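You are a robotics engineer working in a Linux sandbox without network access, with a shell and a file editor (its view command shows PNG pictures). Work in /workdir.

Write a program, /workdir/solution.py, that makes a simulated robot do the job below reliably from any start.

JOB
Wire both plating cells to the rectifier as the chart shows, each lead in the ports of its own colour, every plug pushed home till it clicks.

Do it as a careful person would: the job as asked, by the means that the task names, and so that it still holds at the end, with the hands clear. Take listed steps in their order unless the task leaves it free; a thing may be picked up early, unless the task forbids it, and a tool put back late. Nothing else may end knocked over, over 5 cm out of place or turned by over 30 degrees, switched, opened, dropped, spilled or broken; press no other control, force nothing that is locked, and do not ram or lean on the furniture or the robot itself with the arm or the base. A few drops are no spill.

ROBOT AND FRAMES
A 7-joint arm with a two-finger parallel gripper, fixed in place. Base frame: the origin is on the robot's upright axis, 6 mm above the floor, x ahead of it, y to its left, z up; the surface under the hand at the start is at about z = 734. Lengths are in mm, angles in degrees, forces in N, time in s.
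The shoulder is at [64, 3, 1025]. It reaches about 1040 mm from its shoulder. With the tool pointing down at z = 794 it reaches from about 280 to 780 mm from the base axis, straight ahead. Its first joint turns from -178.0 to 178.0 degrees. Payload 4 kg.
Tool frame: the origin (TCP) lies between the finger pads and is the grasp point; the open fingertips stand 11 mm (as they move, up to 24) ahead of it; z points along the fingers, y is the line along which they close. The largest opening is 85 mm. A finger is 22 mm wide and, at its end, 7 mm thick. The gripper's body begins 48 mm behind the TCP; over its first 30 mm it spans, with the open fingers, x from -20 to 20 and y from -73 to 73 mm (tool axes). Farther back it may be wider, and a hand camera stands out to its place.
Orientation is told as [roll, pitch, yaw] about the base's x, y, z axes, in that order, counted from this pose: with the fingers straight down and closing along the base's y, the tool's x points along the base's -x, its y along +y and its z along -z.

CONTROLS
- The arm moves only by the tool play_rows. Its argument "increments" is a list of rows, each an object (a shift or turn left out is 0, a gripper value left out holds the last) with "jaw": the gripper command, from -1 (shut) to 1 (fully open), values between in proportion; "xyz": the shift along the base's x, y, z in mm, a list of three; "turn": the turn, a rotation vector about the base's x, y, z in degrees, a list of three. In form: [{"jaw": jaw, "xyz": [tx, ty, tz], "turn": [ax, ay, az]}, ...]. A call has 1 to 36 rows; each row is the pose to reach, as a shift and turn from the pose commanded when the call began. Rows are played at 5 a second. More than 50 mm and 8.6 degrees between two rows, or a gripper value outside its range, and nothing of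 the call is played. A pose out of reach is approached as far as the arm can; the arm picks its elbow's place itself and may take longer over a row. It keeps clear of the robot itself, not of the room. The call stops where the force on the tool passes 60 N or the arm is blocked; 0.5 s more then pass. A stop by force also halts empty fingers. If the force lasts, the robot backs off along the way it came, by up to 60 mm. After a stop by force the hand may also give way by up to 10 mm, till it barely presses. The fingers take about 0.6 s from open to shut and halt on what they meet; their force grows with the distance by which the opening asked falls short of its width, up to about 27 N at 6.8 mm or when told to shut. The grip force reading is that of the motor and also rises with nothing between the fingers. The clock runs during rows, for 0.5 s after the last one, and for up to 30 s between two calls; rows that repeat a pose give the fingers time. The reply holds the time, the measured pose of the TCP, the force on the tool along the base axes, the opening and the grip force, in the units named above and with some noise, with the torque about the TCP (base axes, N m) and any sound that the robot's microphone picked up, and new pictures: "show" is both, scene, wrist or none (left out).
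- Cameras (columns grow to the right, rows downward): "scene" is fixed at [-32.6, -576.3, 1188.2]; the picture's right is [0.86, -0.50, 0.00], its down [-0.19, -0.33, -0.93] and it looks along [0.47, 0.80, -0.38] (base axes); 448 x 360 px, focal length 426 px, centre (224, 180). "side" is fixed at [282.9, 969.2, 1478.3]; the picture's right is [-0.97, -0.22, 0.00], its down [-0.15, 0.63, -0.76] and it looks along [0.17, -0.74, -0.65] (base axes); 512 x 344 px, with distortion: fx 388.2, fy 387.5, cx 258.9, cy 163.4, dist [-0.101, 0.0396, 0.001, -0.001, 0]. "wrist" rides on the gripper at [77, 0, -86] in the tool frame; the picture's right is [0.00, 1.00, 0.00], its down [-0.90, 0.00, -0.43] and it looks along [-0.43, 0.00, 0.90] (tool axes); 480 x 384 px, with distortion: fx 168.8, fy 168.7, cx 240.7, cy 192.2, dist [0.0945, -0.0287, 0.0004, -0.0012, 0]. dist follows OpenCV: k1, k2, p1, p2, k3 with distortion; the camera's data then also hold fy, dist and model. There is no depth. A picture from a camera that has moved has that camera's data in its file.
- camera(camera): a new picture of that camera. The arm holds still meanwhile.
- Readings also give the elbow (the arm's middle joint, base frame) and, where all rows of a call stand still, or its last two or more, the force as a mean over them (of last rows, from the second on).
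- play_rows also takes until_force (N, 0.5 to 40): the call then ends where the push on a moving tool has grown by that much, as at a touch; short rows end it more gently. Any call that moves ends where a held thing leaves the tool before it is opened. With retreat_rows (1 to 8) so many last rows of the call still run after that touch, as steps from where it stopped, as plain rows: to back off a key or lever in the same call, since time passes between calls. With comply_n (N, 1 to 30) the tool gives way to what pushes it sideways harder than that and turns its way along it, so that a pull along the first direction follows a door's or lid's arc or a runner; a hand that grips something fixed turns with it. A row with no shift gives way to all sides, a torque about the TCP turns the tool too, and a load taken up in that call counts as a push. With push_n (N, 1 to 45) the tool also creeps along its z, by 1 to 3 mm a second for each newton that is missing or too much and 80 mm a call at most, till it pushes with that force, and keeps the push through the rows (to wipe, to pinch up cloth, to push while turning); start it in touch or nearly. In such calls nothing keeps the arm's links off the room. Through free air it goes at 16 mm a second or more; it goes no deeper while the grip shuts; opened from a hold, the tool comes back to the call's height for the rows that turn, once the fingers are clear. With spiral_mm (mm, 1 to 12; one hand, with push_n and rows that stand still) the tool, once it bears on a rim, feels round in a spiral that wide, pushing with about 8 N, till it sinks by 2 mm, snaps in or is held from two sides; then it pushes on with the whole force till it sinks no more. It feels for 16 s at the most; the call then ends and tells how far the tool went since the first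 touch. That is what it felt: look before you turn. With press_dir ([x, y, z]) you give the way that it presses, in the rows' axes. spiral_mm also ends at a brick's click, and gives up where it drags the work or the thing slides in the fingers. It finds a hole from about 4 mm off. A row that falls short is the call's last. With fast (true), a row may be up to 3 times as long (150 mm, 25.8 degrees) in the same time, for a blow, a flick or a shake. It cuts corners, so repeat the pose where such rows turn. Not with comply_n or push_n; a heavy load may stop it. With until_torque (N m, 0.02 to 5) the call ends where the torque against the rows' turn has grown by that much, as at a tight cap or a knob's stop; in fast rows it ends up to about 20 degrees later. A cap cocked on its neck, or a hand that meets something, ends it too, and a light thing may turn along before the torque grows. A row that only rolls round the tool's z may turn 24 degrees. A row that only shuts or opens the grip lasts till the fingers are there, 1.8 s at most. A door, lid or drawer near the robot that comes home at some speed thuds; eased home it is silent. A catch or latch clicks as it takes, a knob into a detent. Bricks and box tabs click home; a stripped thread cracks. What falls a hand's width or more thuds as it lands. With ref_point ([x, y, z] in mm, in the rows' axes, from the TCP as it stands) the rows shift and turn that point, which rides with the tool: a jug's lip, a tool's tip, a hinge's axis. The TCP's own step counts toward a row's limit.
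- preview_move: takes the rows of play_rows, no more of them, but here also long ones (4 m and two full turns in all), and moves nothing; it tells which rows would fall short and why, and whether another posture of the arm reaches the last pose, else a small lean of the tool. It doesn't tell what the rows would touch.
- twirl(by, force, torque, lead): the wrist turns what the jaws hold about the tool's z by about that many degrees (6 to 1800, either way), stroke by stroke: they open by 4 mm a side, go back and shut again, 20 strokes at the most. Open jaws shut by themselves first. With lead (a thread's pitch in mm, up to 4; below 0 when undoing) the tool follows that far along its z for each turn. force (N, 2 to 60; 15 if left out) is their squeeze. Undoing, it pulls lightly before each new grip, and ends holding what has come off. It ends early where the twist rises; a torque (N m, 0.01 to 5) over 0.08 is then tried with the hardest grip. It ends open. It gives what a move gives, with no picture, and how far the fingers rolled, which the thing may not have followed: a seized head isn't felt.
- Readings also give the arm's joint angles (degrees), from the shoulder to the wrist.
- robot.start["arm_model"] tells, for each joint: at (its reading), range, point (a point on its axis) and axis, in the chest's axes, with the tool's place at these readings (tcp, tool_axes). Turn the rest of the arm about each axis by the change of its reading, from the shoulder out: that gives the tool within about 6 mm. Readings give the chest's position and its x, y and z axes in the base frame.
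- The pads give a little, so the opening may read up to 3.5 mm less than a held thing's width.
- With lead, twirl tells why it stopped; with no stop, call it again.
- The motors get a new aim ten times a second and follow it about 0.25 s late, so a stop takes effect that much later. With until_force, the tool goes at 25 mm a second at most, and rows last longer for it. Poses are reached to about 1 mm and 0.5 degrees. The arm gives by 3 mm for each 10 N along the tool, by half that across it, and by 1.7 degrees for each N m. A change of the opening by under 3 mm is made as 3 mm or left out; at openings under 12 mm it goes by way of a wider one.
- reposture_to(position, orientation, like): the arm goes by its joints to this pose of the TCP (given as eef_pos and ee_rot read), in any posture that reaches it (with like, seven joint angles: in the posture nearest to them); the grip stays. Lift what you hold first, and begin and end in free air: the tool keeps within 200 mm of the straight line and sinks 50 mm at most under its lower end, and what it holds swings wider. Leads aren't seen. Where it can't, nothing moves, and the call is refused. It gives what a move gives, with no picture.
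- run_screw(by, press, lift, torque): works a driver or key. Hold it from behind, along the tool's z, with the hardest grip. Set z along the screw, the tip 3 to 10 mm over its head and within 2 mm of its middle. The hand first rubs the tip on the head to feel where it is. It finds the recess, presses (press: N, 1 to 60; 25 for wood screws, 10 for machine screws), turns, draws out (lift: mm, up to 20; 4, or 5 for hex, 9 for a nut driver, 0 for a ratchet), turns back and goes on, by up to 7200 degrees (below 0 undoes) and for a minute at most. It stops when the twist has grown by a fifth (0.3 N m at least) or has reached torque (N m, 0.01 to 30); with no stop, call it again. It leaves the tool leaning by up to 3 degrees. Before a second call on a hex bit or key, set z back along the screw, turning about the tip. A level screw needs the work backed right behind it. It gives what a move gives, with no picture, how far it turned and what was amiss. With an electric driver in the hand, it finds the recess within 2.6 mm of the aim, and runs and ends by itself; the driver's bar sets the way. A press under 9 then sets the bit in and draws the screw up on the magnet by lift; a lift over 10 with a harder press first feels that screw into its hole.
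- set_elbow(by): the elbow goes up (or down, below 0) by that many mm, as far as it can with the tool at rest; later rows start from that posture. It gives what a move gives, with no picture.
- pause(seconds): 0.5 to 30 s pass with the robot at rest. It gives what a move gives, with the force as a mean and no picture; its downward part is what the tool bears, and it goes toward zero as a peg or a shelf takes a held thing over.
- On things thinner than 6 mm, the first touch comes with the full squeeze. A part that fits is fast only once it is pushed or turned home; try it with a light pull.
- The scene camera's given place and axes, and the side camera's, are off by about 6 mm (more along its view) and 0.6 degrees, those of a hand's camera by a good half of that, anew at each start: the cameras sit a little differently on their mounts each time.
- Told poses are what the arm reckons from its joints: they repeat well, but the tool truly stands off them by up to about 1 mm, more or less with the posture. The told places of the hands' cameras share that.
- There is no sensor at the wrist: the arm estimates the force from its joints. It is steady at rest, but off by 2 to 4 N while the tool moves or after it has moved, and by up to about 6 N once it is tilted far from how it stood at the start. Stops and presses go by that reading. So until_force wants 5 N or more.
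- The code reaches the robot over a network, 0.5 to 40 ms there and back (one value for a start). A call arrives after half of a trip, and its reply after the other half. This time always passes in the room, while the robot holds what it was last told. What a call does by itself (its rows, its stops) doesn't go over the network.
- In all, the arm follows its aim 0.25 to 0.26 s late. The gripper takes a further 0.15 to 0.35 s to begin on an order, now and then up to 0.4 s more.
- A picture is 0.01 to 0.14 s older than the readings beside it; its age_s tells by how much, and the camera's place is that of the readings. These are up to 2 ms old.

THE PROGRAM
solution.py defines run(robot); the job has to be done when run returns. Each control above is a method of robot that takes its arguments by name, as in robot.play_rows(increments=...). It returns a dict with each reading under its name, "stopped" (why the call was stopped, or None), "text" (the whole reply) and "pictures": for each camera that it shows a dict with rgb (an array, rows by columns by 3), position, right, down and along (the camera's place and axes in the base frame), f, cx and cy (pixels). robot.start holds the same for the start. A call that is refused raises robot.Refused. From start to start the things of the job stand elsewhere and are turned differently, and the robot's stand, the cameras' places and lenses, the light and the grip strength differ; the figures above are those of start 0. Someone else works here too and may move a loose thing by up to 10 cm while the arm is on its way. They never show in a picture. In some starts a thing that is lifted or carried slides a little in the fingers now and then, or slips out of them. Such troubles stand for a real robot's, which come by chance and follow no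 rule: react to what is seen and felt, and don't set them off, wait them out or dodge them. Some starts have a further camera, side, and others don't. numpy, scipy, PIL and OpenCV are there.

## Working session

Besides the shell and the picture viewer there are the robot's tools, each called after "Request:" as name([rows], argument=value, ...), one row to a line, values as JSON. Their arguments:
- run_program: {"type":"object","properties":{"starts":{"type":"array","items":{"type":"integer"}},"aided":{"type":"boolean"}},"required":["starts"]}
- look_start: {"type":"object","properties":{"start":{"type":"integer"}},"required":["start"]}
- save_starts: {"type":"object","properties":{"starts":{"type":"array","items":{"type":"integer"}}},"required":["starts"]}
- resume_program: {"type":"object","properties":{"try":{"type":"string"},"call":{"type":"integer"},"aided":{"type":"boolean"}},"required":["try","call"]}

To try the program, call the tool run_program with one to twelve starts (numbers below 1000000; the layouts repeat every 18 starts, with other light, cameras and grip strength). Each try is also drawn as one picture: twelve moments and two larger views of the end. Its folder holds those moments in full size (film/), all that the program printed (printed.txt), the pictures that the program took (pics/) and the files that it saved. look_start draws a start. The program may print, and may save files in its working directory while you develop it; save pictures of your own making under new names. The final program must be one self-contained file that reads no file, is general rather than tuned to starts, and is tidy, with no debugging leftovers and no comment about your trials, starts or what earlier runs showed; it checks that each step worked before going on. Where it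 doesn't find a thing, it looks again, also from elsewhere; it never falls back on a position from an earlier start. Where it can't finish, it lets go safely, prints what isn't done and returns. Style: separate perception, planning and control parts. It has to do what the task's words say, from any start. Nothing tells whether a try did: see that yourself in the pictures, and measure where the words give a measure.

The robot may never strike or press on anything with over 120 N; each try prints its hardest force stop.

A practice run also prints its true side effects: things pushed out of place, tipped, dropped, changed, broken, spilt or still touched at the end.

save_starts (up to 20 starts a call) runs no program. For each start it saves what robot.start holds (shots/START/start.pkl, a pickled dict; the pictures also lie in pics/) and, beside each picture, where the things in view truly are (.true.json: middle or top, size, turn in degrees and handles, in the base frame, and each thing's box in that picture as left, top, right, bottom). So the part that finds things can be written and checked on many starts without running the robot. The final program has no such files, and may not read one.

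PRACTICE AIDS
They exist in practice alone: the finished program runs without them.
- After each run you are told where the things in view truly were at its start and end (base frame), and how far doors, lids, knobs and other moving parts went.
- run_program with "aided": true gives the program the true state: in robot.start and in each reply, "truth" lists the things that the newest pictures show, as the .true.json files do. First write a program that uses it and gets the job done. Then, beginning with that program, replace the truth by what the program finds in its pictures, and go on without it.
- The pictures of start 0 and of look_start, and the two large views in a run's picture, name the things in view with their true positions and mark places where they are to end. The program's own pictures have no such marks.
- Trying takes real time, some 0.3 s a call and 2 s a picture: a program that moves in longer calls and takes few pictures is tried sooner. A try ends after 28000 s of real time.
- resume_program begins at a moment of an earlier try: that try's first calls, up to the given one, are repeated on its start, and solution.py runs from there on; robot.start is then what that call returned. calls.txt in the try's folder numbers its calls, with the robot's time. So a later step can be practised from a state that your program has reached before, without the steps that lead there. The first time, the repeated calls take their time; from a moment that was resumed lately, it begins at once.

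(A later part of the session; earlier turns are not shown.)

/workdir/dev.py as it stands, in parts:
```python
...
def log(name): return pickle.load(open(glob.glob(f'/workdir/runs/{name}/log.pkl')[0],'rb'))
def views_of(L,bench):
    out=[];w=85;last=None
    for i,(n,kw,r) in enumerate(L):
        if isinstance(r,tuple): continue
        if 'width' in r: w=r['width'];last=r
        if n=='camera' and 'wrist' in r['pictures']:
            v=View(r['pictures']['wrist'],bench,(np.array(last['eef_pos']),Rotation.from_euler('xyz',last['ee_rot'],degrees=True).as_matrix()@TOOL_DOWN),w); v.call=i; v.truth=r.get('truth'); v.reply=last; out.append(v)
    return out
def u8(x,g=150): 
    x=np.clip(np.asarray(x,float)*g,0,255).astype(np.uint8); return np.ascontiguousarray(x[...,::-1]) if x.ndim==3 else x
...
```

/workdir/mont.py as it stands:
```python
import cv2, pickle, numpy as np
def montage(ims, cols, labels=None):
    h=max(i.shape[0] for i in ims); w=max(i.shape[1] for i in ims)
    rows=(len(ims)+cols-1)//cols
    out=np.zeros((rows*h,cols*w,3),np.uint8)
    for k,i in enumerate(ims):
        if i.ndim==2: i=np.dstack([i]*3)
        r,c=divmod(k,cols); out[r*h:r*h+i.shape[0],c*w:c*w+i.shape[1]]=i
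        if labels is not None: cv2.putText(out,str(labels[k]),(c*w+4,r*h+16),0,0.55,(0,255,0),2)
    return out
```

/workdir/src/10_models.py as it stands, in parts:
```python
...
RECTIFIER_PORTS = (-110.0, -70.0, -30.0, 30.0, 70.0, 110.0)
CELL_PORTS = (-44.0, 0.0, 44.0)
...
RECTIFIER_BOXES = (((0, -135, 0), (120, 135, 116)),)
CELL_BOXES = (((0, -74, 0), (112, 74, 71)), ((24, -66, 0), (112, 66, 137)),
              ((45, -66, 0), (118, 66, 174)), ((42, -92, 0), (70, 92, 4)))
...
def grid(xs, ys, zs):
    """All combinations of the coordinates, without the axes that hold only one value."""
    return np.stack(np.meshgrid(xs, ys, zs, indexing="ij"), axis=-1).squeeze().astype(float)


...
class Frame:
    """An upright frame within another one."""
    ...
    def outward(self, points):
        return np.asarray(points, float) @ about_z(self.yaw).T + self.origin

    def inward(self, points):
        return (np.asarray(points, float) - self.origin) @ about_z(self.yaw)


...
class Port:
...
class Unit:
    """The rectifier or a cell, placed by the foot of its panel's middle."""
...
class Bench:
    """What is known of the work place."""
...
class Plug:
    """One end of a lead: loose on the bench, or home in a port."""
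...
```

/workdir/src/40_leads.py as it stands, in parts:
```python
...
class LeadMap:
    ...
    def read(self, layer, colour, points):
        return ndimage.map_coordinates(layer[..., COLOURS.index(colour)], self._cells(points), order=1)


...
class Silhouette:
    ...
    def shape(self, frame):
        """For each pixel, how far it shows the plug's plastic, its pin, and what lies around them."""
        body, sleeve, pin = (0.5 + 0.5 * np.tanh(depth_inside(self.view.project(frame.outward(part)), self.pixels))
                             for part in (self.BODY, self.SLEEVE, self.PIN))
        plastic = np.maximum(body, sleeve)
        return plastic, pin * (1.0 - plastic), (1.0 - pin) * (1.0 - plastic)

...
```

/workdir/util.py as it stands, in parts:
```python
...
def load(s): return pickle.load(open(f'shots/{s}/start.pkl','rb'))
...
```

Request:
run_program(starts=[0,1,2,3,7,12,14,15], aided=true)

```text
start 0: the program ran to its end; ended at 910 s after 530 calls; force stops 0; side effects: none; picture: runs/008_start0/film.png
truly, at the start (base frame, mm): black lead middle [263.0, 468.0, 736.0]; black plug middle [370.0, 526.0, 741.0], turned -80.0 degrees; black plug middle [383.0, 448.0, 741.0], turned -80.0 degrees; yellow lead middle [379.0, 481.0, 744.0]; yellow plug middle [492.0, 520.0, 741.0], turned -90.0 degrees; yellow plug middle [492.0, 440.0, 741.0], turned -90.0 degrees; red lead middle [449.0, 294.0, 738.0]; red plug middle [539.0, 377.0, 741.0], turned -67.0 degrees; red plug middle [570.0, 303.0, 741.0], turned -67.0 degrees; yellow lead middle [352.0, 288.0, 738.0]; yellow plug middle [474.0, 294.0, 742.0], turned -106.0 degrees; yellow plug middle [451.0, 217.0, 741.0], turned -106.0 degrees; black lead middle [442.0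, 99.0, 738.0]; black plug middle [527.0, 187.0, 741.0], turned -63.0 degrees; black plug middle [563.0, 116.0, 741.0], turned -63.0 degrees; red lead middle [352.0, -153.0, 738.0]
truly, at the end (base frame, mm): black lead middle [498.0, 421.0, 766.0]; black plug middle [548.0, 543.0, 774.0], turned -90.0 degrees; black plug middle [629.0, 309.0, 775.0], turned 75.0 degrees; yellow lead middle [559.0, 366.0, 779.0]; yellow plug middle [549.0, 499.0, 774.0], turned -89.0 degrees; yellow plug middle [629.0, 349.0, 774.0], turned -89.0 degrees; red lead middle [488.0, 345.0, 754.0]; red plug middle [549.0, 455.0, 774.0], turned -90.0 degrees; red plug middle [629.0, 269.0, 774.0], turned -90.0 degrees; yellow lead middle [478.0, 76.0, 763.0]; yellow plug middle [625.0, 129.0, 774.0], turned -90.0 degrees; yellow plug middle [549.0, 23.0, 775.0], turned -90.0 degrees; black lead middle [458.0, 65.0, 750.0]; black plug middle [546.0, 199.0, 741.0], turned -60.0 degrees; black plug middle [550.0, -65.0, 775.0], turned -90.0 degrees; red lead middle [493.0, 97.0, 763.0]
192 Trying again: the plug did not click in the black port of the zinc channel.
269 Trying again: the fingers came down on something beside the black plug.
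299 Trying again: the pin did not find the black port of the zinc channel.
323 Trying again: the fingers came down on something beside the black plug.
499 Trying again: the arm did not get through: stopped in row 4: the arm was blocked; the commanded pose is now the measured one.
531 Not wired: black port of the nickel channel
steps 17 real 1253 cpu 229

start 1: the program ran to its end; ended at 800 s after 484 calls; force stops 0; side effects: none; picture: runs/008_start1/film.png
truly, at the start (base frame, mm): black lead middle [104.0, 517.0, 746.0]; black plug middle [153.0, 629.0, 750.0], turned -43.0 degrees; black plug middle [211.0, 574.0, 750.0], turned -43.0 degrees; yellow lead middle [198.0, 348.0, 746.0]; yellow plug middle [273.0, 444.0, 750.0], turned -57.0 degrees; yellow plug middle [316.0, 377.0, 750.0], turned -57.0 degrees; red lead middle [283.0, 439.0, 746.0]; red plug middle [396.0, 486.0, 750.0], turned -86.0 degrees; red plug middle [401.0, 406.0, 750.0], turned -86.0 degrees; yellow lead middle [423.0, 331.0, 746.0]; yellow plug middle [471.0, 443.0, 750.0], turned -42.0 degrees; yellow plug middle [530.0, 389.0, 750.0], turned -42.0 degrees; black lead middle [322.0, 195.0, 746.0]; black plug middle [404.0, 284.0, 750.0], turned -62.0 degrees; black plug middle [442.0, 213.0, 750.0], turned -62.0 degrees; red lead middle [510.0, 39.0, 746.0]
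truly, at the end (base frame, mm): black lead middle [326.0, 531.0, 768.0]; black plug middle [295.0, 669.0, 783.0], turned -55.0 degrees; black plug middle [495.0, 524.0, 783.0], turned -55.0 degrees; yellow lead middle [321.0, 519.0, 766.0]; yellow plug middle [320.0, 633.0, 783.0], turned -55.0 degrees; yellow plug middle [472.0, 557.0, 783.0], turned -55.0 degrees; red lead middle [359.0, 474.0, 762.0]; red plug middle [346.0, 597.0, 783.0], turned -55.0 degrees; red plug middle [518.0, 491.0, 783.0], turned -55.0 degrees; yellow lead middle [530.0, 230.0, 772.0]; yellow plug middle [598.0, 377.0, 783.0], turned -54.0 degrees; yellow plug middle [594.0, 244.0, 783.0], turned -55.0 degrees; black lead middle [525.0, 248.0, 768.0]; black plug middle [575.0, 409.0, 783.0], turned -55.0 degrees; black plug middle [644.0, 172.0, 783.0], turned -55.0 degrees; red lead middle [504.0, 292.0, 767.0]
300 Trying again: the pin did not find the black port of the nickel cell.
485 All twelve plugs are home.
steps 15 real 1012 cpu 191

start 2: the program ran to its end; ended at 745 s after 443 calls; force stops 3, the hardest at 84 N; side effects: none; picture: runs/008_start2/film.png
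truly, at the start (base frame, mm): black lead middle [350.0, 510.0, 739.0]; black plug middle [467.0, 544.0, 743.0], turned -93.0 degrees; black plug middle [463.0, 464.0, 743.0], turned -93.0 degrees; yellow lead middle [378.0, 301.0, 739.0]; yellow plug middle [450.0, 399.0, 743.0], turned -56.0 degrees; yellow plug middle [495.0, 333.0, 743.0], turned -56.0 degrees; red lead middle [589.0, 172.0, 739.0]; red plug middle [579.0, 207.0, 743.0], turned -56.0 degrees; red plug middle [623.0, 141.0, 743.0], turned -56.0 degrees; yellow lead middle [425.0, 116.0, 739.0]; yellow plug middle [540.0, 158.0, 743.0], turned -89.0 degrees; yellow plug middle [541.0, 78.0, 743.0], turned -89.0 degrees; black lead middle [435.0, -42.0, 739.0]; black plug middle [543.0, 16.0, 743.0], turned -81.0 degrees; black plug middle [555.0, -63.0, 743.0], turned -81.0 degrees; red lead middle [445.0, -204.0, 739.0]
truly, at the end (base frame, mm): black lead middle [350.0, 511.0, 739.0]; black plug middle [467.0, 544.0, 743.0], turned -93.0 degrees; black plug middle [463.0, 471.0, 743.0], turned -89.0 degrees; yellow lead middle [571.0, 308.0, 778.0]; yellow plug middle [561.0, 446.0, 776.0], turned -84.0 degrees; yellow plug middle [654.0, 303.0, 776.0], turned -85.0 degrees; red lead middle [606.0, 277.0, 788.0]; red plug middle [660.0, 224.0, 776.0], turned 94.0 degrees; red plug middle [566.0, 403.0, 776.0], turned -85.0 degrees; yellow lead middle [528.0, 45.0, 755.0]; yellow plug middle [670.0, 84.0, 776.0], turned -86.0 degrees; yellow plug middle [597.0, -28.0, 776.0], turned -86.0 degrees; black lead middle [542.0, 10.0, 757.0]; black plug middle [667.0, 124.0, 776.0], turned -85.0 degrees; black plug middle [605.0, -116.0, 776.0], turned -86.0 degrees; red lead middle [445.0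, -204.0, 739.0]
115 Trying again: the arm did not get through: stopped in row 9: the held thing left the tool; the commanded pose is now the measured one.
320 Trying again: the fingers came down on something beside the cord.
343 Trying again: the arm did not get through: stopped in row 20: the force on the tool changed by as much as was asked; the commanded pose now lies on the row's line, as far along as the tool got.
346 Trying again: the arm did not get through: stopped in row 4: the force on the tool passed its limit at 84 N (the readings are from after the stop); the commanded pose is now the measured one.
349 Trying again: the arm did not get through: stopped in row 3: the force on the tool passed its limit at 80 N (the readings are from after the stop); the commanded pose is now the measured one.
352 Trying again: the arm did not get through: stopped in row 3: the force on the tool passed its limit at 83 N (the readings are from after the stop); the commanded pose is now the measured one.
444 Not wired: black port of the zinc cell, red port of the nickel cell, black port of the zinc channel, red port of the nickel channel
steps 15 real 951 cpu 186

start 3: the program ran to its end; ended at 869 s after 521 calls; force stops 0; side effects: none; picture: runs/008_start3/film.png
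truly, at the start (base frame, mm): black lead middle [316.0, 351.0, 744.0]; black plug middle [437.0, 344.0, 750.0], turned -112.0 degrees; black plug middle [407.0, 270.0, 750.0], turned -112.0 degrees; yellow lead middle [439.0, 292.0, 746.0]; yellow plug middle [556.0, 327.0, 750.0], turned -92.0 degrees; yellow plug middle [553.0, 247.0, 750.0], turned -92.0 degrees; red lead middle [486.0, 119.0, 746.0]; red plug middle [590.0, 183.0, 750.0], turned -78.0 degrees; red plug middle [607.0, 105.0, 750.0], turned -78.0 degrees; yellow lead middle [478.0, -2.0, 746.0]; yellow plug middle [597.0, 25.0, 750.0], turned -96.0 degrees; yellow plug middle [588.0, -54.0, 750.0], turned -96.0 degrees; black lead middle [288.0, -104.0, 746.0]; black plug middle [401.0, -59.0, 750.0], turned -87.0 degrees; black plug middle [405.0, -139.0, 750.0], turned -87.0 degrees; red lead middle [280.0, -211.0, 746.0]
truly, at the end (base frame, mm): black lead middle [534.0, 226.0, 770.0]; black plug middle [607.0, 345.0, 783.0], turned -98.0 degrees; black plug middle [651.0, 102.0, 783.0], turned -99.0 degrees; yellow lead middle [523.0, 217.0, 764.0]; yellow plug middle [600.0, 302.0, 783.0], turned -98.0 degrees; yellow plug middle [657.0, 142.0, 783.0], turned -99.0 degrees; red lead middle [517.0, 162.0, 762.0]; red plug middle [594.0, 258.0, 783.0], turned -98.0 degrees; red plug middle [645.0, 63.0, 783.0], turned -99.0 degrees; yellow lead middle [477.0, -81.0, 763.0]; yellow plug middle [624.0, -76.0, 783.0], turned -99.0 degrees; yellow plug middle [529.0, -168.0, 783.0], turned -99.0 degrees; black lead middle [483.0, -119.0, 763.0]; black plug middle [630.0, -36.0, 783.0], turned -99.0 degrees; black plug middle [516.0, -255.0, 783.0], turned -99.0 degrees; red lead middle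 [489.0, -77.0, 763.0]
522 All twelve plugs are home.
steps 17 real 1077 cpu 218

start 7: the program ran to its end; ended at 872 s after 493 calls; force stops 0; side effects: none; picture: runs/008_start7/film.png
truly, at the start (base frame, mm): black lead middle [351.0, 410.0, 749.0]; black plug middle [471.0, 434.0, 753.0], turned -98.0 degrees; black plug middle [460.0, 355.0, 753.0], turned -98.0 degrees; yellow lead middle [329.0, 250.0, 749.0]; yellow plug middle [437.0, 306.0, 753.0], turned -82.0 degrees; yellow plug middle [449.0, 227.0, 753.0], turned -82.0 degrees; red lead middle [440.0, 200.0, 749.0]; red plug middle [565.0, 235.0, 753.0], turned -115.0 degrees; red plug middle [531.0, 163.0, 753.0], turned -115.0 degrees; yellow lead middle [414.0, -13.0, 749.0]; yellow plug middle [511.0, 60.0, 753.0], turned -72.0 degrees; yellow plug middle [536.0, -16.0, 753.0], turned -72.0 degrees; black lead middle [383.0, -180.0, 749.0]; black plug middle [450.0, -78.0, 753.0], turned -53.0 degrees; black plug middle [499.0, -141.0, 753.0], turned -52.0 degrees; red lead middle [445.0, -329.0, 749.0]
truly, at the end (base frame, mm): black lead middle [506.0, 258.0, 770.0]; black plug middle [552.0, 393.0, 786.0], turned -87.0 degrees; black plug middle [646.0, 164.0, 786.0], turned -87.0 degrees; yellow lead middle [495.0, 253.0, 768.0]; yellow plug middle [554.0, 349.0, 786.0], turned -86.0 degrees; yellow plug middle [643.0, 204.0, 786.0], turned -87.0 degrees; red lead middle [515.0, 174.0, 770.0]; red plug middle [557.0, 305.0, 786.0], turned -86.0 degrees; red plug middle [647.0, 125.0, 786.0], turned -87.0 degrees; yellow lead middle [357.0, 57.0, 749.0]; yellow plug middle [477.0, 122.0, 753.0], turned -72.0 degrees; yellow plug middle [464.0,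 0.0, 753.0], turned -95.0 degrees; black lead middle [528.0, -83.0, 767.0]; black plug middle [654.0, 25.0, 786.0], turned -87.0 degrees; black plug middle [587.0, -214.0, 785.0], turned -87.0 degrees; red lead middle [505.0, 63.0, 758.0]
146 Trying again: the pin did not find the yellow port of the zinc channel.
170 Trying again: the arm did not get through: stopped in row 4: the force on the tool changed by as much as was asked; the commanded pose now lies on the row's line, as far along as the tool got.
193 Trying again: the arm did not get through: stopped in row 6: the force on the tool changed by as much as was asked; the commanded pose now lies on the row's line, as far along as the tool got.
420 Trying again: the arm did not get through: stopped in row 20: the force on the tool changed by as much as was asked; the commanded pose now lies on the row's line, as far along as the tool got.
423 Trying again: the arm did not get through: stopped in row 7: the arm was blocked; the commanded pose is now the measured one.
494 Not wired: red port of the nickel cell, yellow port of the nickel cell, yellow port of the nickel channel
steps 17 real 1088 cpu 227

start 12: the program ran to its end; ended at 882 s after 498 calls; force stops 0; side effects: none; picture: runs/008_start12/film.png
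truly, at the start (base frame, mm): black lead middle [418.0, 555.0, 737.0]; black plug middle [528.0, 607.0, 741.0], turned -84.0 degrees; black plug middle [536.0, 527.0, 741.0], turned -84.0 degrees; yellow lead middle [248.0, 188.0, 736.0]; yellow plug middle [335.0, 274.0, 741.0], turned -65.0 degrees; yellow plug middle [370.0, 201.0, 741.0], turned -65.0 degrees; red lead middle [390.0, 231.0, 739.0]; red plug middle [498.0, 291.0, 741.0], turned -82.0 degrees; red plug middle [508.0, 212.0, 741.0], turned -82.0 degrees; yellow lead middle [443.0, 106.0, 737.0]; yellow plug middle [564.0, 119.0, 741.0], turned -103.0 degrees; yellow plug middle [546.0, 41.0, 741.0], turned -103.0 degrees; black lead middle [395.0, -63.0, 737.0]; black plug middle [509.0, -20.0, 741.0], turned -89.0 degrees; black plug middle [511.0, -100.0, 741.0], turned -89.0 degrees; red lead middle [378.0, -247.0, 737.0]
truly, at the end (base frame, mm): black lead middle [490.0, 300.0, 770.0]; black plug middle [487.0, 440.0, 774.0], turned -82.0 degrees; black plug middle [593.0, 217.0, 774.0], turned -84.0 degrees; yellow lead middle [439.0, 298.0, 755.0]; yellow plug middle [491.0, 396.0, 774.0], turned -83.0 degrees; yellow plug middle [588.0, 257.0, 774.0], turned -83.0 degrees; red lead middle [450.0, 234.0, 754.0]; red plug middle [497.0, 353.0, 774.0], turned -83.0 degrees; red plug middle [598.0, 177.0, 774.0], turned -84.0 degrees; yellow lead middle [442.0, 105.0, 737.0]; yellow plug middle [564.0, 119.0, 741.0], turned -103.0 degrees; yellow plug middle [544.0, 42.0, 741.0], turned -101.0 degrees; black lead middle [488.0, -34.0, 757.0]; black plug middle [609.0, 78.0, 774.0], turned -83.0 degrees; black plug middle [557.0, -164.0, 774.0], turned -83.0 degrees; red lead middle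 [484.0, 1.0, 753.0]
279 Trying again: a red plug lies where it cannot be taken.
297 Trying again: a red plug lies where it cannot be taken.
315 Trying again: a red plug lies where it cannot be taken.
361 Trying again: the arm did not get through: stopped in row 20: the force on the tool changed by as much as was asked; the commanded pose now lies on the row's line, as far along as the tool got.
499 Not wired: yellow port of the nickel cell, yellow port of the nickel channel
steps 18 real 1109 cpu 246

start 14: the program ran to its end; ended at 743 s after 460 calls; force stops 0; side effects: none; picture: runs/008_start14/film.png
truly, at the start (base frame, mm): black lead middle [368.0, 403.0, 736.0]; black plug middle [466.0, 474.0, 740.0], turned -73.0 degrees; black plug middle [490.0, 398.0, 740.0], turned -73.0 degrees; yellow lead middle [366.0, 303.0, 736.0]; yellow plug middle [478.0, 353.0, 740.0], turned -85.0 degrees; yellow plug middle [484.0, 273.0, 740.0], turned -85.0 degrees; red lead middle [453.0, 136.0, 738.0]; red plug middle [543.0, 145.0, 740.0], turned -76.0 degrees; red plug middle [562.0, 67.0, 740.0], turned -76.0 degrees; yellow lead middle [317.0, 56.0, 736.0]; yellow plug middle [423.0, 117.0, 740.0], turned -79.0 degrees; yellow plug middle [438.0, 38.0, 740.0], turned -79.0 degrees; black lead middle [360.0, -36.0, 736.0]; black plug middle [476.0, 3.0, 740.0], turned -91.0 degrees; black plug middle [475.0, -77.0, 740.0], turned -91.0 degrees; red lead middle [370.0, -265.0, 736.0]
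truly, at the end (base frame, mm): black lead middle [368.0, 403.0, 736.0]; black plug middle [466.0, 474.0, 740.0], turned -73.0 degrees; black plug middle [490.0, 398.0, 740.0], turned -73.0 degrees; yellow lead middle [470.0, 294.0, 753.0]; yellow plug middle [530.0, 391.0, 772.0], turned -88.0 degrees; yellow plug middle [616.0, 244.0, 773.0], turned -88.0 degrees; red lead middle [478.0, 255.0, 756.0]; red plug middle [532.0, 347.0, 773.0], turned -87.0 degrees; red plug middle [619.0, 164.0, 773.0], turned -87.0 degrees; yellow lead middle [485.0, -1.0, 753.0]; yellow plug middle [625.0, 24.0, 772.0], turned -88.0 degrees; yellow plug middle [549.0, -85.0, 772.0], turned -88.0 degrees; black lead middle [495.0, -44.0, 752.0]; black plug middle [623.0, 64.0, 773.0], turned -87.0 degrees; black plug middle [553.0, -173.0, 773.0], turned -88.0 degrees; red lead middle [476.0, 14.0, 746.0]
315 Trying again: a red plug lies where it cannot be taken.
333 Trying again: a red plug lies where it cannot be taken.
351 Trying again: a red plug lies where it cannot be taken.
369 Trying again: a red plug lies where it cannot be taken.
387 Trying again: a red plug lies where it cannot be taken.
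405 Trying again: a red plug lies where it cannot be taken.
423 Trying again: a red plug lies where it cannot be taken.
441 Trying again: a red plug lies where it cannot be taken.
459 Trying again: a red plug lies where it cannot be taken.
461 Not wired: black port of the zinc cell, red port of the nickel cell, black port of the zinc channel
steps 18 real 950 cpu 226

start 15: the program ran to its end; ended at 682 s after 431 calls; force stops 0; side effects: none; picture: runs/008_start15/film.png
truly, at the start (base frame, mm): black lead middle [406.0, 323.0, 750.0]; black plug middle [510.0, 387.0, 754.0], turned -78.0 degrees; black plug middle [527.0, 309.0, 754.0], turned -78.0 degrees; yellow lead middle [367.0, 266.0, 751.0]; yellow plug middle [489.0, 252.0, 754.0], turned -115.0 degrees; yellow plug middle [454.0, 181.0, 754.0], turned -116.0 degrees; red lead middle [371.0, 112.0, 750.0]; red plug middle [492.0, 130.0, 754.0], turned -101.0 degrees; red plug middle [477.0, 51.0, 754.0], turned -101.0 degrees; yellow lead middle [337.0, -32.0, 750.0]; yellow plug middle [451.0, 10.0, 754.0], turned -89.0 degrees; yellow plug middle [453.0, -70.0, 754.0], turned -89.0 degrees; black lead middle [299.0, -156.0, 750.0]; black plug middle [412.0, -111.0, 754.0], turned -87.0 degrees; black plug middle [416.0, -190.0, 754.0], turned -87.0 degrees; red lead middle [345.0, -269.0, 750.0]
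truly, at the end (base frame, mm): black lead middle [526.0, 206.0, 781.0]; black plug middle [598.0, 325.0, 787.0], turned -98.0 degrees; black plug middle [645.0, 82.0, 787.0], turned -98.0 degrees; yellow lead middle [516.0, 197.0, 767.0]; yellow plug middle [592.0, 281.0, 787.0], turned -98.0 degrees; yellow plug middle [651.0, 122.0, 787.0], turned -98.0 degrees; red lead middle [511.0, 137.0, 767.0]; red plug middle [585.0, 238.0, 787.0], turned -98.0 degrees; red plug middle [640.0, 43.0, 787.0], turned -98.0 degrees; yellow lead middle [473.0, -105.0, 766.0]; yellow plug middle [621.0, -96.0, 787.0], turned -98.0 degrees; yellow plug middle [527.0, -190.0, 787.0], turned -98.0 degrees; black lead middle [481.0, -141.0, 767.0]; black plug middle [626.0, -57.0, 787.0], turned -98.0 degrees; black plug middle [515.0, -277.0, 787.0], turned -98.0 degrees; red lead middle [488.0, -94.0, 773.0]
432 All twelve plugs are home.
steps 13 real 852 cpu 156
```

```bash
cd /workdir && cat >> dev.py <<'E'

class Run:
    def __init__(s,name):
        s.dir=glob.glob(f'/workdir/runs/{name}')[0]; s.L=log(name); s.notes=pickle.load(open(s.dir+'/notes.pkl','rb'))
        s.bench=s.bench_at(0); s.V=views_of(s.L,s.bench); s.shoulder=s.bench.frame.inward(np.add(s.L[0][2]['chest position'],s.L[0][2]['arm_model']['point'][1]))
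    def bench_at(s,k):
        o,y,m,feet,ports=s.notes[k][1]; b=Bench(Frame(o,y),m)
        b.units=[Unit(feet[0],RECTIFIER_PORTS,RECTIFIER_BOXES)]+[Unit(f,CELL_PORTS,CELL_BOXES) for f in feet[1:]]
        b.ports=[Port(*p) for p in ports]; return b
    def survey(s,k):
        if len(s.notes[k])>3: return [v for v in s.V if v.call in s.notes[k][3]]
        return [v for v in s.V if v.call<s.notes[k][0]][-8:]
    def leads(s,k,b=None):
        b=b or s.bench_at(k); out=[]
        for l in s.notes[k][2]:
            a,c=[Plug(c,Frame(o,y),sc,None if p is None else b.ports[p],None,cord) for c,o,y,sc,p,cord in l]; a.partner,c.partner=c,a; out.append((a,c))
        return out
    def view(s,call): return min(s.V,key=lambda v:abs(v.call-call))
def mosaic(views,xs=np.arange(20,-480,-1.6),ys=np.arange(500,-500,-1.6),z=7.):
    P=grid(xs,ys,[z]); best=np.zeros(P.shape[:2]); out=np.zeros(P.shape)
    for v in views:
        rgb,seen=v.read(P,v.rgb,v.free); w=(seen>.99)/np.linalg.norm(P-v.place,axis=-1); out[w>best]=rgb[w>best]; best=np.maximum(w,best)
    return u8(out,170)
E
cat > steps.py <<'E'
from dev import *
r=Run(sys.argv[1]); ks=[int(a) for a in sys.argv[3:]] or range(len(r.notes)); ims=[]
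import re
lab={int(l.split()[2]):' '.join(l.split()[2:])[:44] for l in open(r.dir+'/trace.txt') if l.startswith('## STEP')}
px=lambda p:np.round(np.stack([(500-np.asarray(p)[...,1])/1.6,(20-np.asarray(p)[...,0])/1.6],-1)).astype(np.int32)
for k in ks:
    im=mosaic(r.survey(k))
    for a,b in r.leads(k):
        for q in px(a.cord)[::2]: cv2.circle(im,q,1,(255,128,0),-1)
        for p in (a,b):
            if not p.port: cv2.arrowedLine(im,px(p.place),px(p.frame.outward([45,0,0])),(0,200,0) if p.score>.45 else (255,0,255),1,tipLength=.3)
    ims.append(im)
cv2.imwrite(f'v/{sys.argv[2]}.png',montage(ims,3,[lab.get(k,k) for k in ks]))
E
python steps.py 008_start0 a; grep -h "^## \(probe\|spiral\)" runs/008_start[0137]/trace.txt | awk '{printf "%s  |", $0} NR%3==0{print ""}' | sed 's/## //g'; head -4 runs/008_start*/trace.txt | cut -c1-150
```

```text
probe [6.3 0.1 0.2] [-4.1 -2.6  3.5]  |probe [ 7.3 -0.5 -0.1] [-2.8 -2.1  2.3]  |probe [ 7.3 -0.1  0.1] [-2.7 -1.9  1.1]  |
probe [ 7.3 -0.4 -0.1] [-3.6 -2.6  2. ]  |probe [ 6.3 -0.1  2.2] [-5.3 -0.6 -1.7]  |probe [ 7.  -0.2 -0.2] [-6.4 -3.4  3. ]  |
probe [2.7 1.4 0.3] [ 1.3 -0.8  1.3]  |spiral [ 2.9 -0.9  6.5] [-7.5  3.7  1.1]  |probe [ 7.   0.5 -0.6] [-6.  -2.7  2.6]  |
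probe [ 6.7 -0.3 -0.7] [-5.9 -2.1  1.3]  |probe [7.9 0.8 0.5] [-5.3  2.6  2.9]  |probe [ 7.2  1.  -0.1] [-7.2 -0.4  2. ]  |
probe [ 7.8 -0.2 -1. ] [-6.9 -2.3  2.4]  |probe [6.4 0.  0.3] [-1.8  2.8  3.6]  |probe [ 7.3  0.1 -0. ] [-7.6 -0.5  1.9]  |
probe [ 7.2  0.  -0. ] [-7.3 -0.8  3.2]  |probe [ 6.2  0.2 -0.3] [-5.8 -0.9 -1.2]  |probe [6.8 0.1 0. ] [-5.4 -2.7  1.4]  |
probe [ 7.3  0.1 -0.2] [-7.1 -2.1  0.4]  |probe [ 4.1  0.1 -0.1] [ 1.7 -0.5 -1.1]  |probe [5.4 0.1 0. ] [-6.1 -1.8  0.3]  |
probe [ 6.5 -0.   0. ] [-3.5  0.4  0.3]  |probe [-7.9  0.  -0.4] [-2.1  0.5 -0.9]  |spiral [-1.4 -0.6  3.8] [-0.8  1.5 -1. ]  |
probe [ 5.6 -0.  -0.1] [-1.2 -0.6  0.8]  |probe [ 4.9 -0.3 -0.1] [-10.5  -0.8   2.8]  |probe [ 6.2  0.2 -0.1] [-6.8 -2.   1. ]  |
probe [ 6.6 -0.   0.1] [-8.7 -0.1  1.3]  |probe [ 7.3 -0.1 -0.1] [-6.9 -2.7  2.1]  |probe [ 6.9  0.1 -0. ] [-6.4 -3.2  1.7]  |
probe [ 7.3 -0.1  0.2] [-7.2 -0.4  2.8]  |probe [ 7.6 -0.3 -0. ] [-8.1 -2.4  1.7]  |probe [ 5.   0.2 -0. ] [-9.1 -3.4  2. ]  |
probe [ 7.5 -0.4  0. ] [-8.3 -2.9  2.1]  |probe [ 8.1 -0.1  0.3] [-6.2 -2.   3.8]  |probe [ 4.6 -0.1  0.2] [-7.1 -0.7 -0.1]  |
probe [ 7.1 -0.3  0.1] [-5.2 -3.4  2.1]  |probe [ 6.9 -0.1 -0.1] [-5.3 -1.1  1.4]  |probe [ 6.4 -0.4  0.4] [-4.4 -2.6  1.3]  |
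probe [ 6.2 -0.1  0.1] [-6.6  0.4  2.2]  |probe [ 5.6 -0.3 -0.1] [-7.8  0.6  2.7]  |probe [ 6.6 -0.2 -0.4] [-9.3  0.1  3.4]  |
probe [ 6.8 -0.  -0.2] [-8.3 -0.1  2.4]  |probe [-0.2 -0.4 -0.3] [-1.4  0.3 -1.7]  |spiral [ 0.8 -2.7 -1.1] [-12.2   2.6  12.1]  |
probe [ 6.4 -0.2 -0.2] [-5.3  0.3  1.5]  |probe [ 6.8 -0.2 -0.3] [-6.1  0.3  1.5]  |probe [ 7.5  0.1 -0.1] [-4.2 -0.5  1.5]  |
probe [ 5.3 -0.2  0. ] [-8.3 -1.   2.9]  |probe [ 6.5 -0.3 -0.3] [-5.6 -2.   2.5]  |probe [ 6.8 -0.1 -0.6] [-6.3 -0.4  3.5]  |
==> runs/008_start0/trace.txt <==
1 13.1  [426.2, 149.3, 1080.3] [0.1, -10.1, 22.2] F [0.7, 0.6, 0.7] w 85.1 0.1 q [-39, 30, -95, 95, -144, -80, -36]  
2 14.2  [500.3, 179.5, 1080.4] [0.1, -24.7, 21.8] F [1.0, -0.5, 2.4] w 85.1 0.1 q [-38, 30, -91, 98, -134, -64, -40]  
3 camera
4 18.3  [551.3, 240.3, 904.4] [-0.2, -22.0, -0.1] F [1.8, 0.0, 0.7] w 85.1 0.0 q [-2, 42, -56, 99, -116, -55, -82]  

==> runs/008_start1/trace.txt <==
1 reposture_to REFUSED it found no way there; nothing moved
2 1.4  [417.1, 142.3, 1080.1] [0.0, -10.1, 22.1] F [1.2, -2.6, -0.6] w 85.2 0.1 q [-40, 35, -102, 97, 41, 84, 138]  
3 reposture_to REFUSED it found no way there; nothing moved
4 14.9  [492.2, 171.7, 1039.9] [0.2, -35.1, 21.7] F [-0.4, 0.6, -0.3] w 85.2 0.0 q [-48, 27, -94, 116, -122, -43, -52]  

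==> runs/008_start12/trace.txt <==
1 11.9  [418.0, 141.6, 1080.2] [-0.2, -10.2, 22.1] F [-1.0, 2.1, 0.8] w 85.1 0.0 q [-42, 29, -97, 97, -145, -79, -35]  
2 13.0  [493.9, 171.5, 1080.1] [0.5, -24.7, 21.6] F [-1.3, 0.4, 2.1] w 85.1 0.1 q [-41, 30, -93, 99, -135, -64, -39]  
3 camera
4 16.7  [523.0, 134.9, 904.4] [0.3, -21.6, 5.7] F [-0.8, -0.3, 2.2] w 85.1 0.0 q [-24, 37, -64, 113, -115, -45, -70]  

==> runs/008_start14/trace.txt <==
1 16.4  [426.4, 149.8, 1080.2] [0.2, -10.1, 21.9] F [2.0, 0.9, -3.2] w 85.3 0.0 q [-39, 30, -95, 95, -144, -80, -36]  
2 17.5  [500.1, 179.2, 1079.8] [-0.3, -24.5, 22.2] F [2.2, 1.3, -2.7] w 85.3 0.0 q [-37, 30, -91, 98, -134, -64, -39]  
3 camera
4 21.4  [535.5, 135.2, 904.7] [-0.3, -21.8, 0.0] F [-0.2, 1.5, -0.4] w 85.3 0.0 q [-20, 37, -61, 111, -115, -48, -76]  

==> runs/008_start15/trace.txt <==
1 reposture_to REFUSED it found no way there; nothing moved
2 2.5  [421.3, 141.2, 1079.9] [-0.1, -10.1, 22.1] F [1.4, -4.4, 0.0] w 85.3 0.1 q [63, 3, 45, 99, -3, 69, -175]  
3 reposture_to REFUSED it found no way there; nothing moved
4 14.6  [496.2, 170.4, 1039.8] [0.0, -35.2, 21.9] F [-1.3, -2.8, 1.9] w 85.3 0.1 q [-48, 27, -94, 115, -121, -43, -53]  

==> runs/008_start2/trace.txt <==
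1 reposture_to REFUSED it found no way there; nothing moved
2 1.3  [421.3, 141.1, 1080.6] [-0.2, -10.1, 22.0] F [1.0, -2.0, -2.0] w 85.1 0.1 q [-21, 6, -47, 96, 6, 69, 175]  
3 reposture_to REFUSED it found no way there; nothing moved
4 13.4  [494.7, 170.5, 1040.1] [0.1, -35.1, 21.9] F [3.7, -0.4, -0.2] w 85.1 0.0 q [-48, 27, -94, 116, -122, -43, -52]  

==> runs/008_start3/trace.txt <==
1 reposture_to REFUSED it found no way there; nothing moved
2 2.1  [422.7, 141.5, 1080.2] [-0.4, -10.0, 22.0] F [-0.5, -1.9, 0.1] w 85.3 0.1 q [58, 3, 40, 98, -3, 69, -176]  
3 reposture_to REFUSED it found no way there; nothing moved
4 14.7  [497.4, 171.0, 1040.1] [0.0, -34.9, 22.0] F [-0.9, -0.2, -0.3] w 85.3 0.1 q [-48, 27, -93, 115, -122, -43, -52]  

==> runs/008_start7/trace.txt <==
1 15.0  [417.3, 149.1, 1079.9] [0.0, -9.7, 22.1] F [-0.5, -0.9, 0.1] w 85.1 0.1 q [-40, 30, -96, 96, -144, -80, -37]  
2 16.1  [490.6, 177.9, 1080.6] [-0.1, -25.0, 22.0] F [-0.7, 0.1, 0.0] w 85.1 0.1 q [-40, 29, -93, 100, -134, -64, -40]  
3 camera
4 20.0  [571.5, 92.1, 905.3] [0.3, -22.1, 2.8] F [-0.7, 0.0, -0.2] w 85.1 0.0 q [-28, 40, -63, 107, -115, -47, -64]  
```

View /workdir/v/a.png

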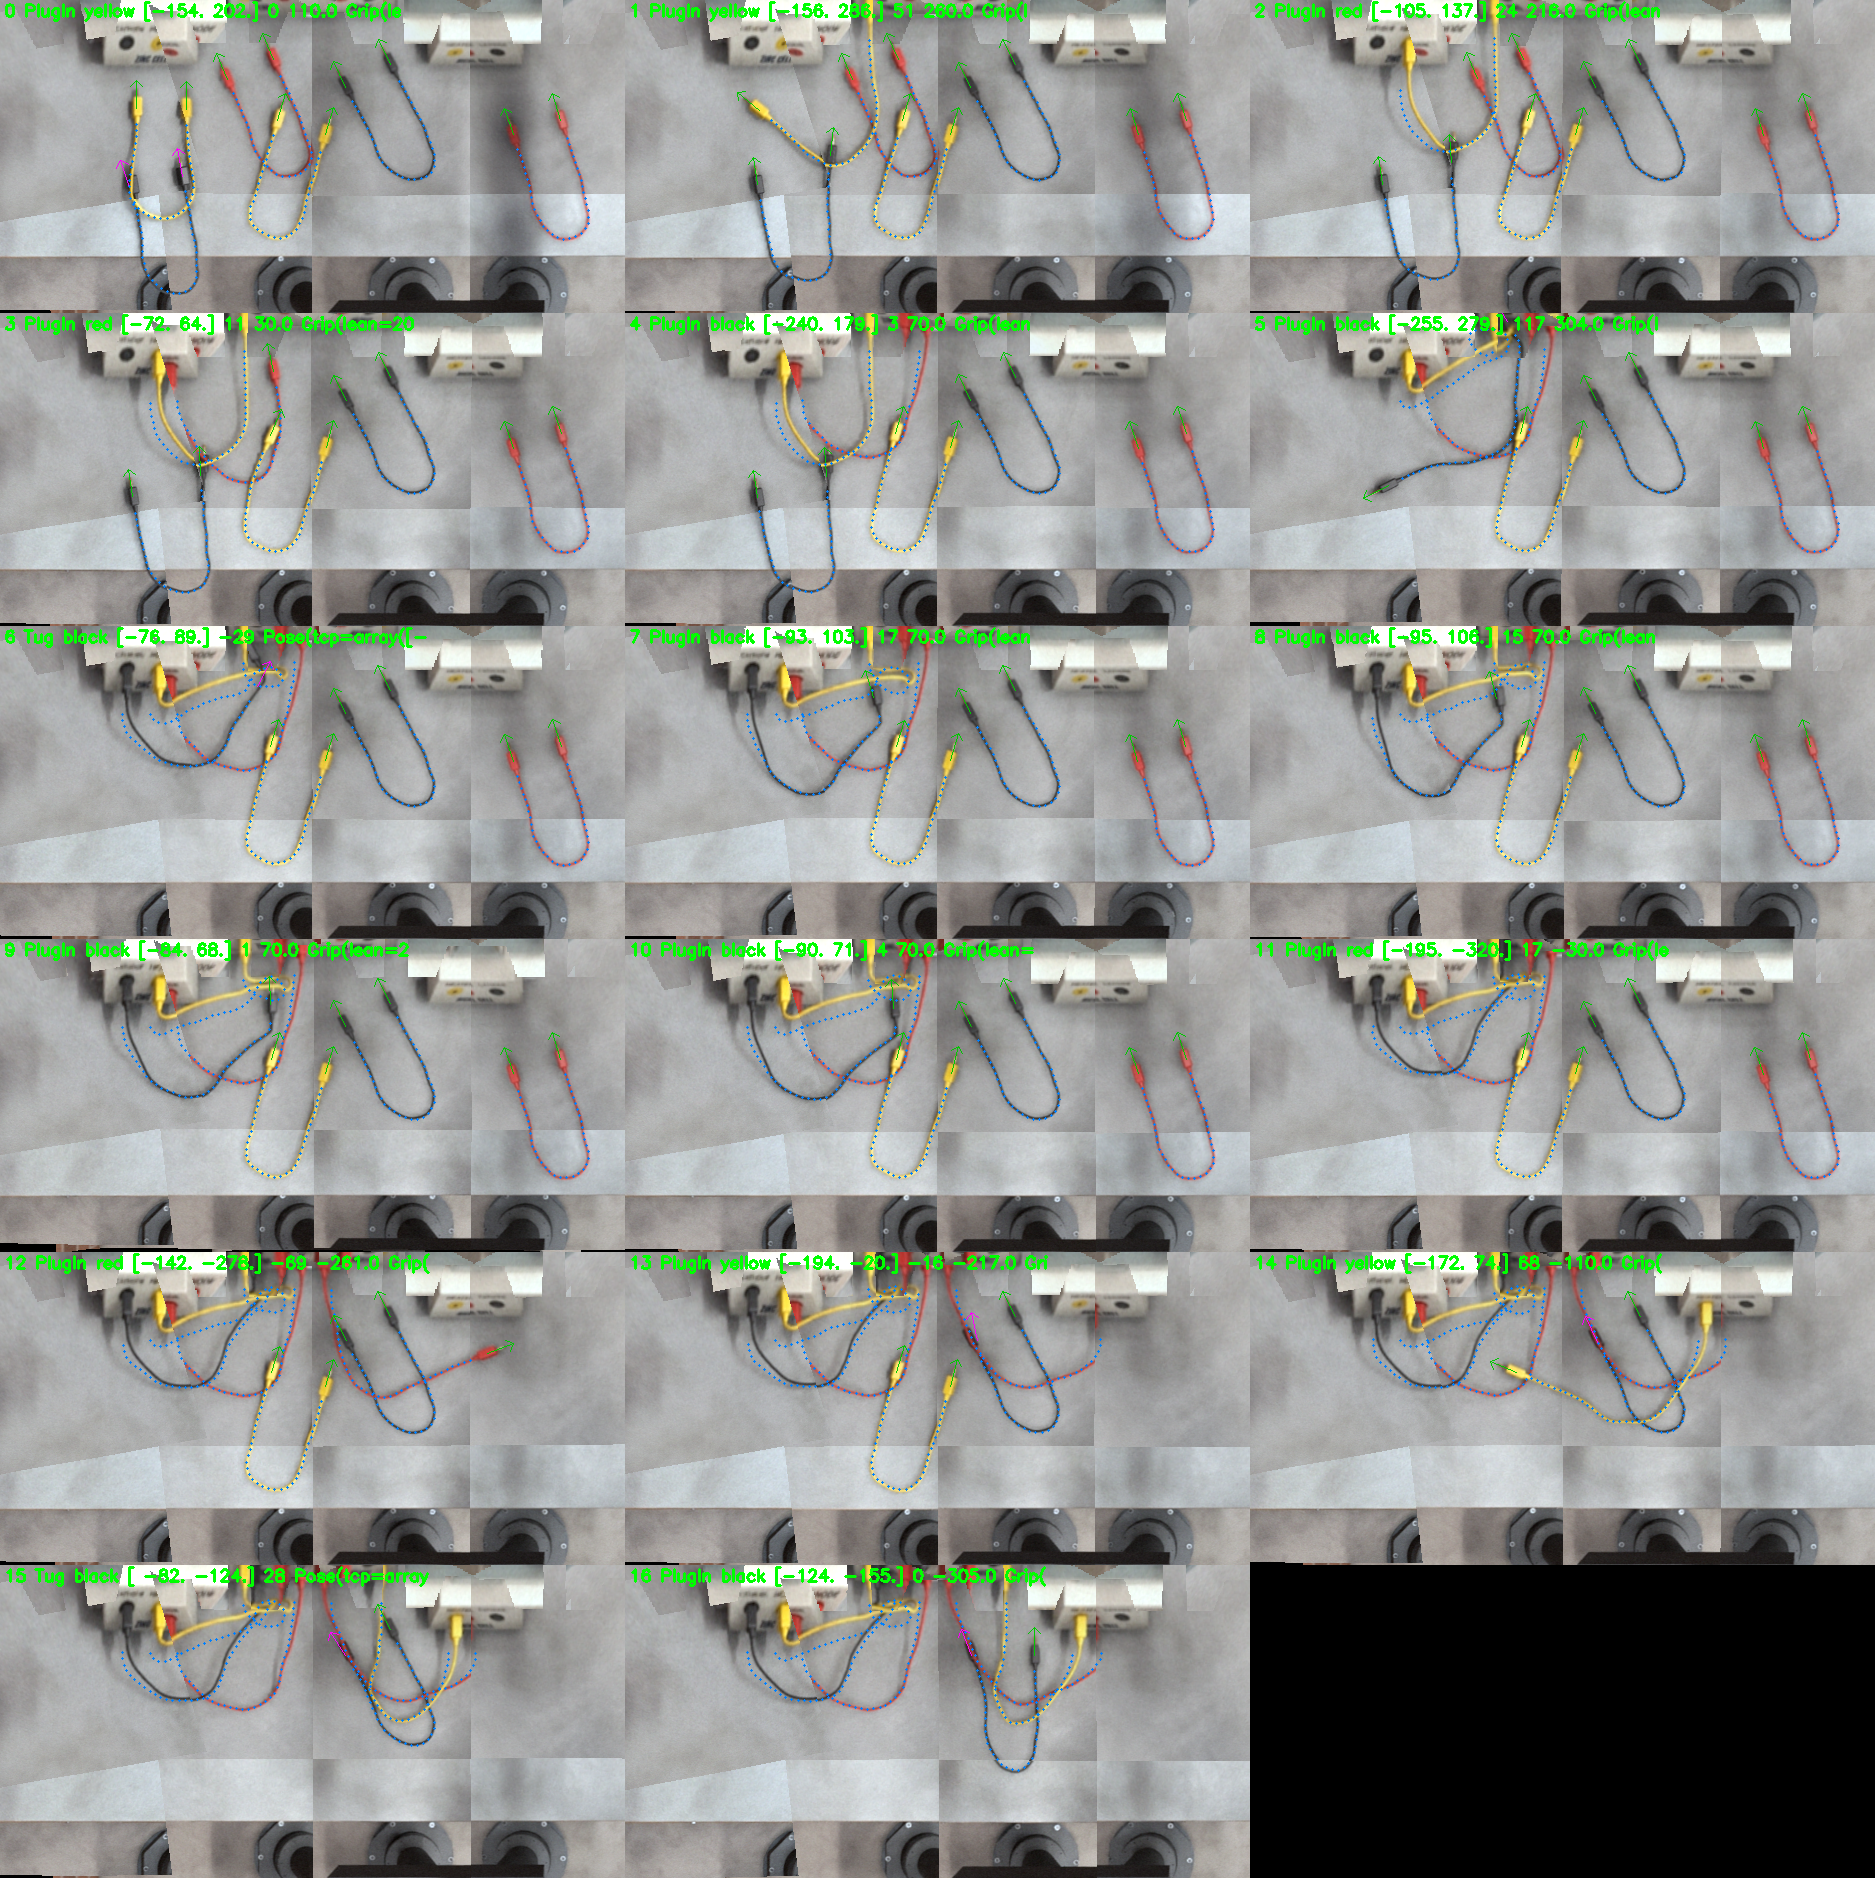

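```bash
cd /workdir && python steps.py 008_start2 a 1 2 3 6 7 8 9 10 11 12 13 14; python steps.py 008_start7 b 1 2 3 4 5 6 11 12 13 14 15 16
```

```text
(no output)
```

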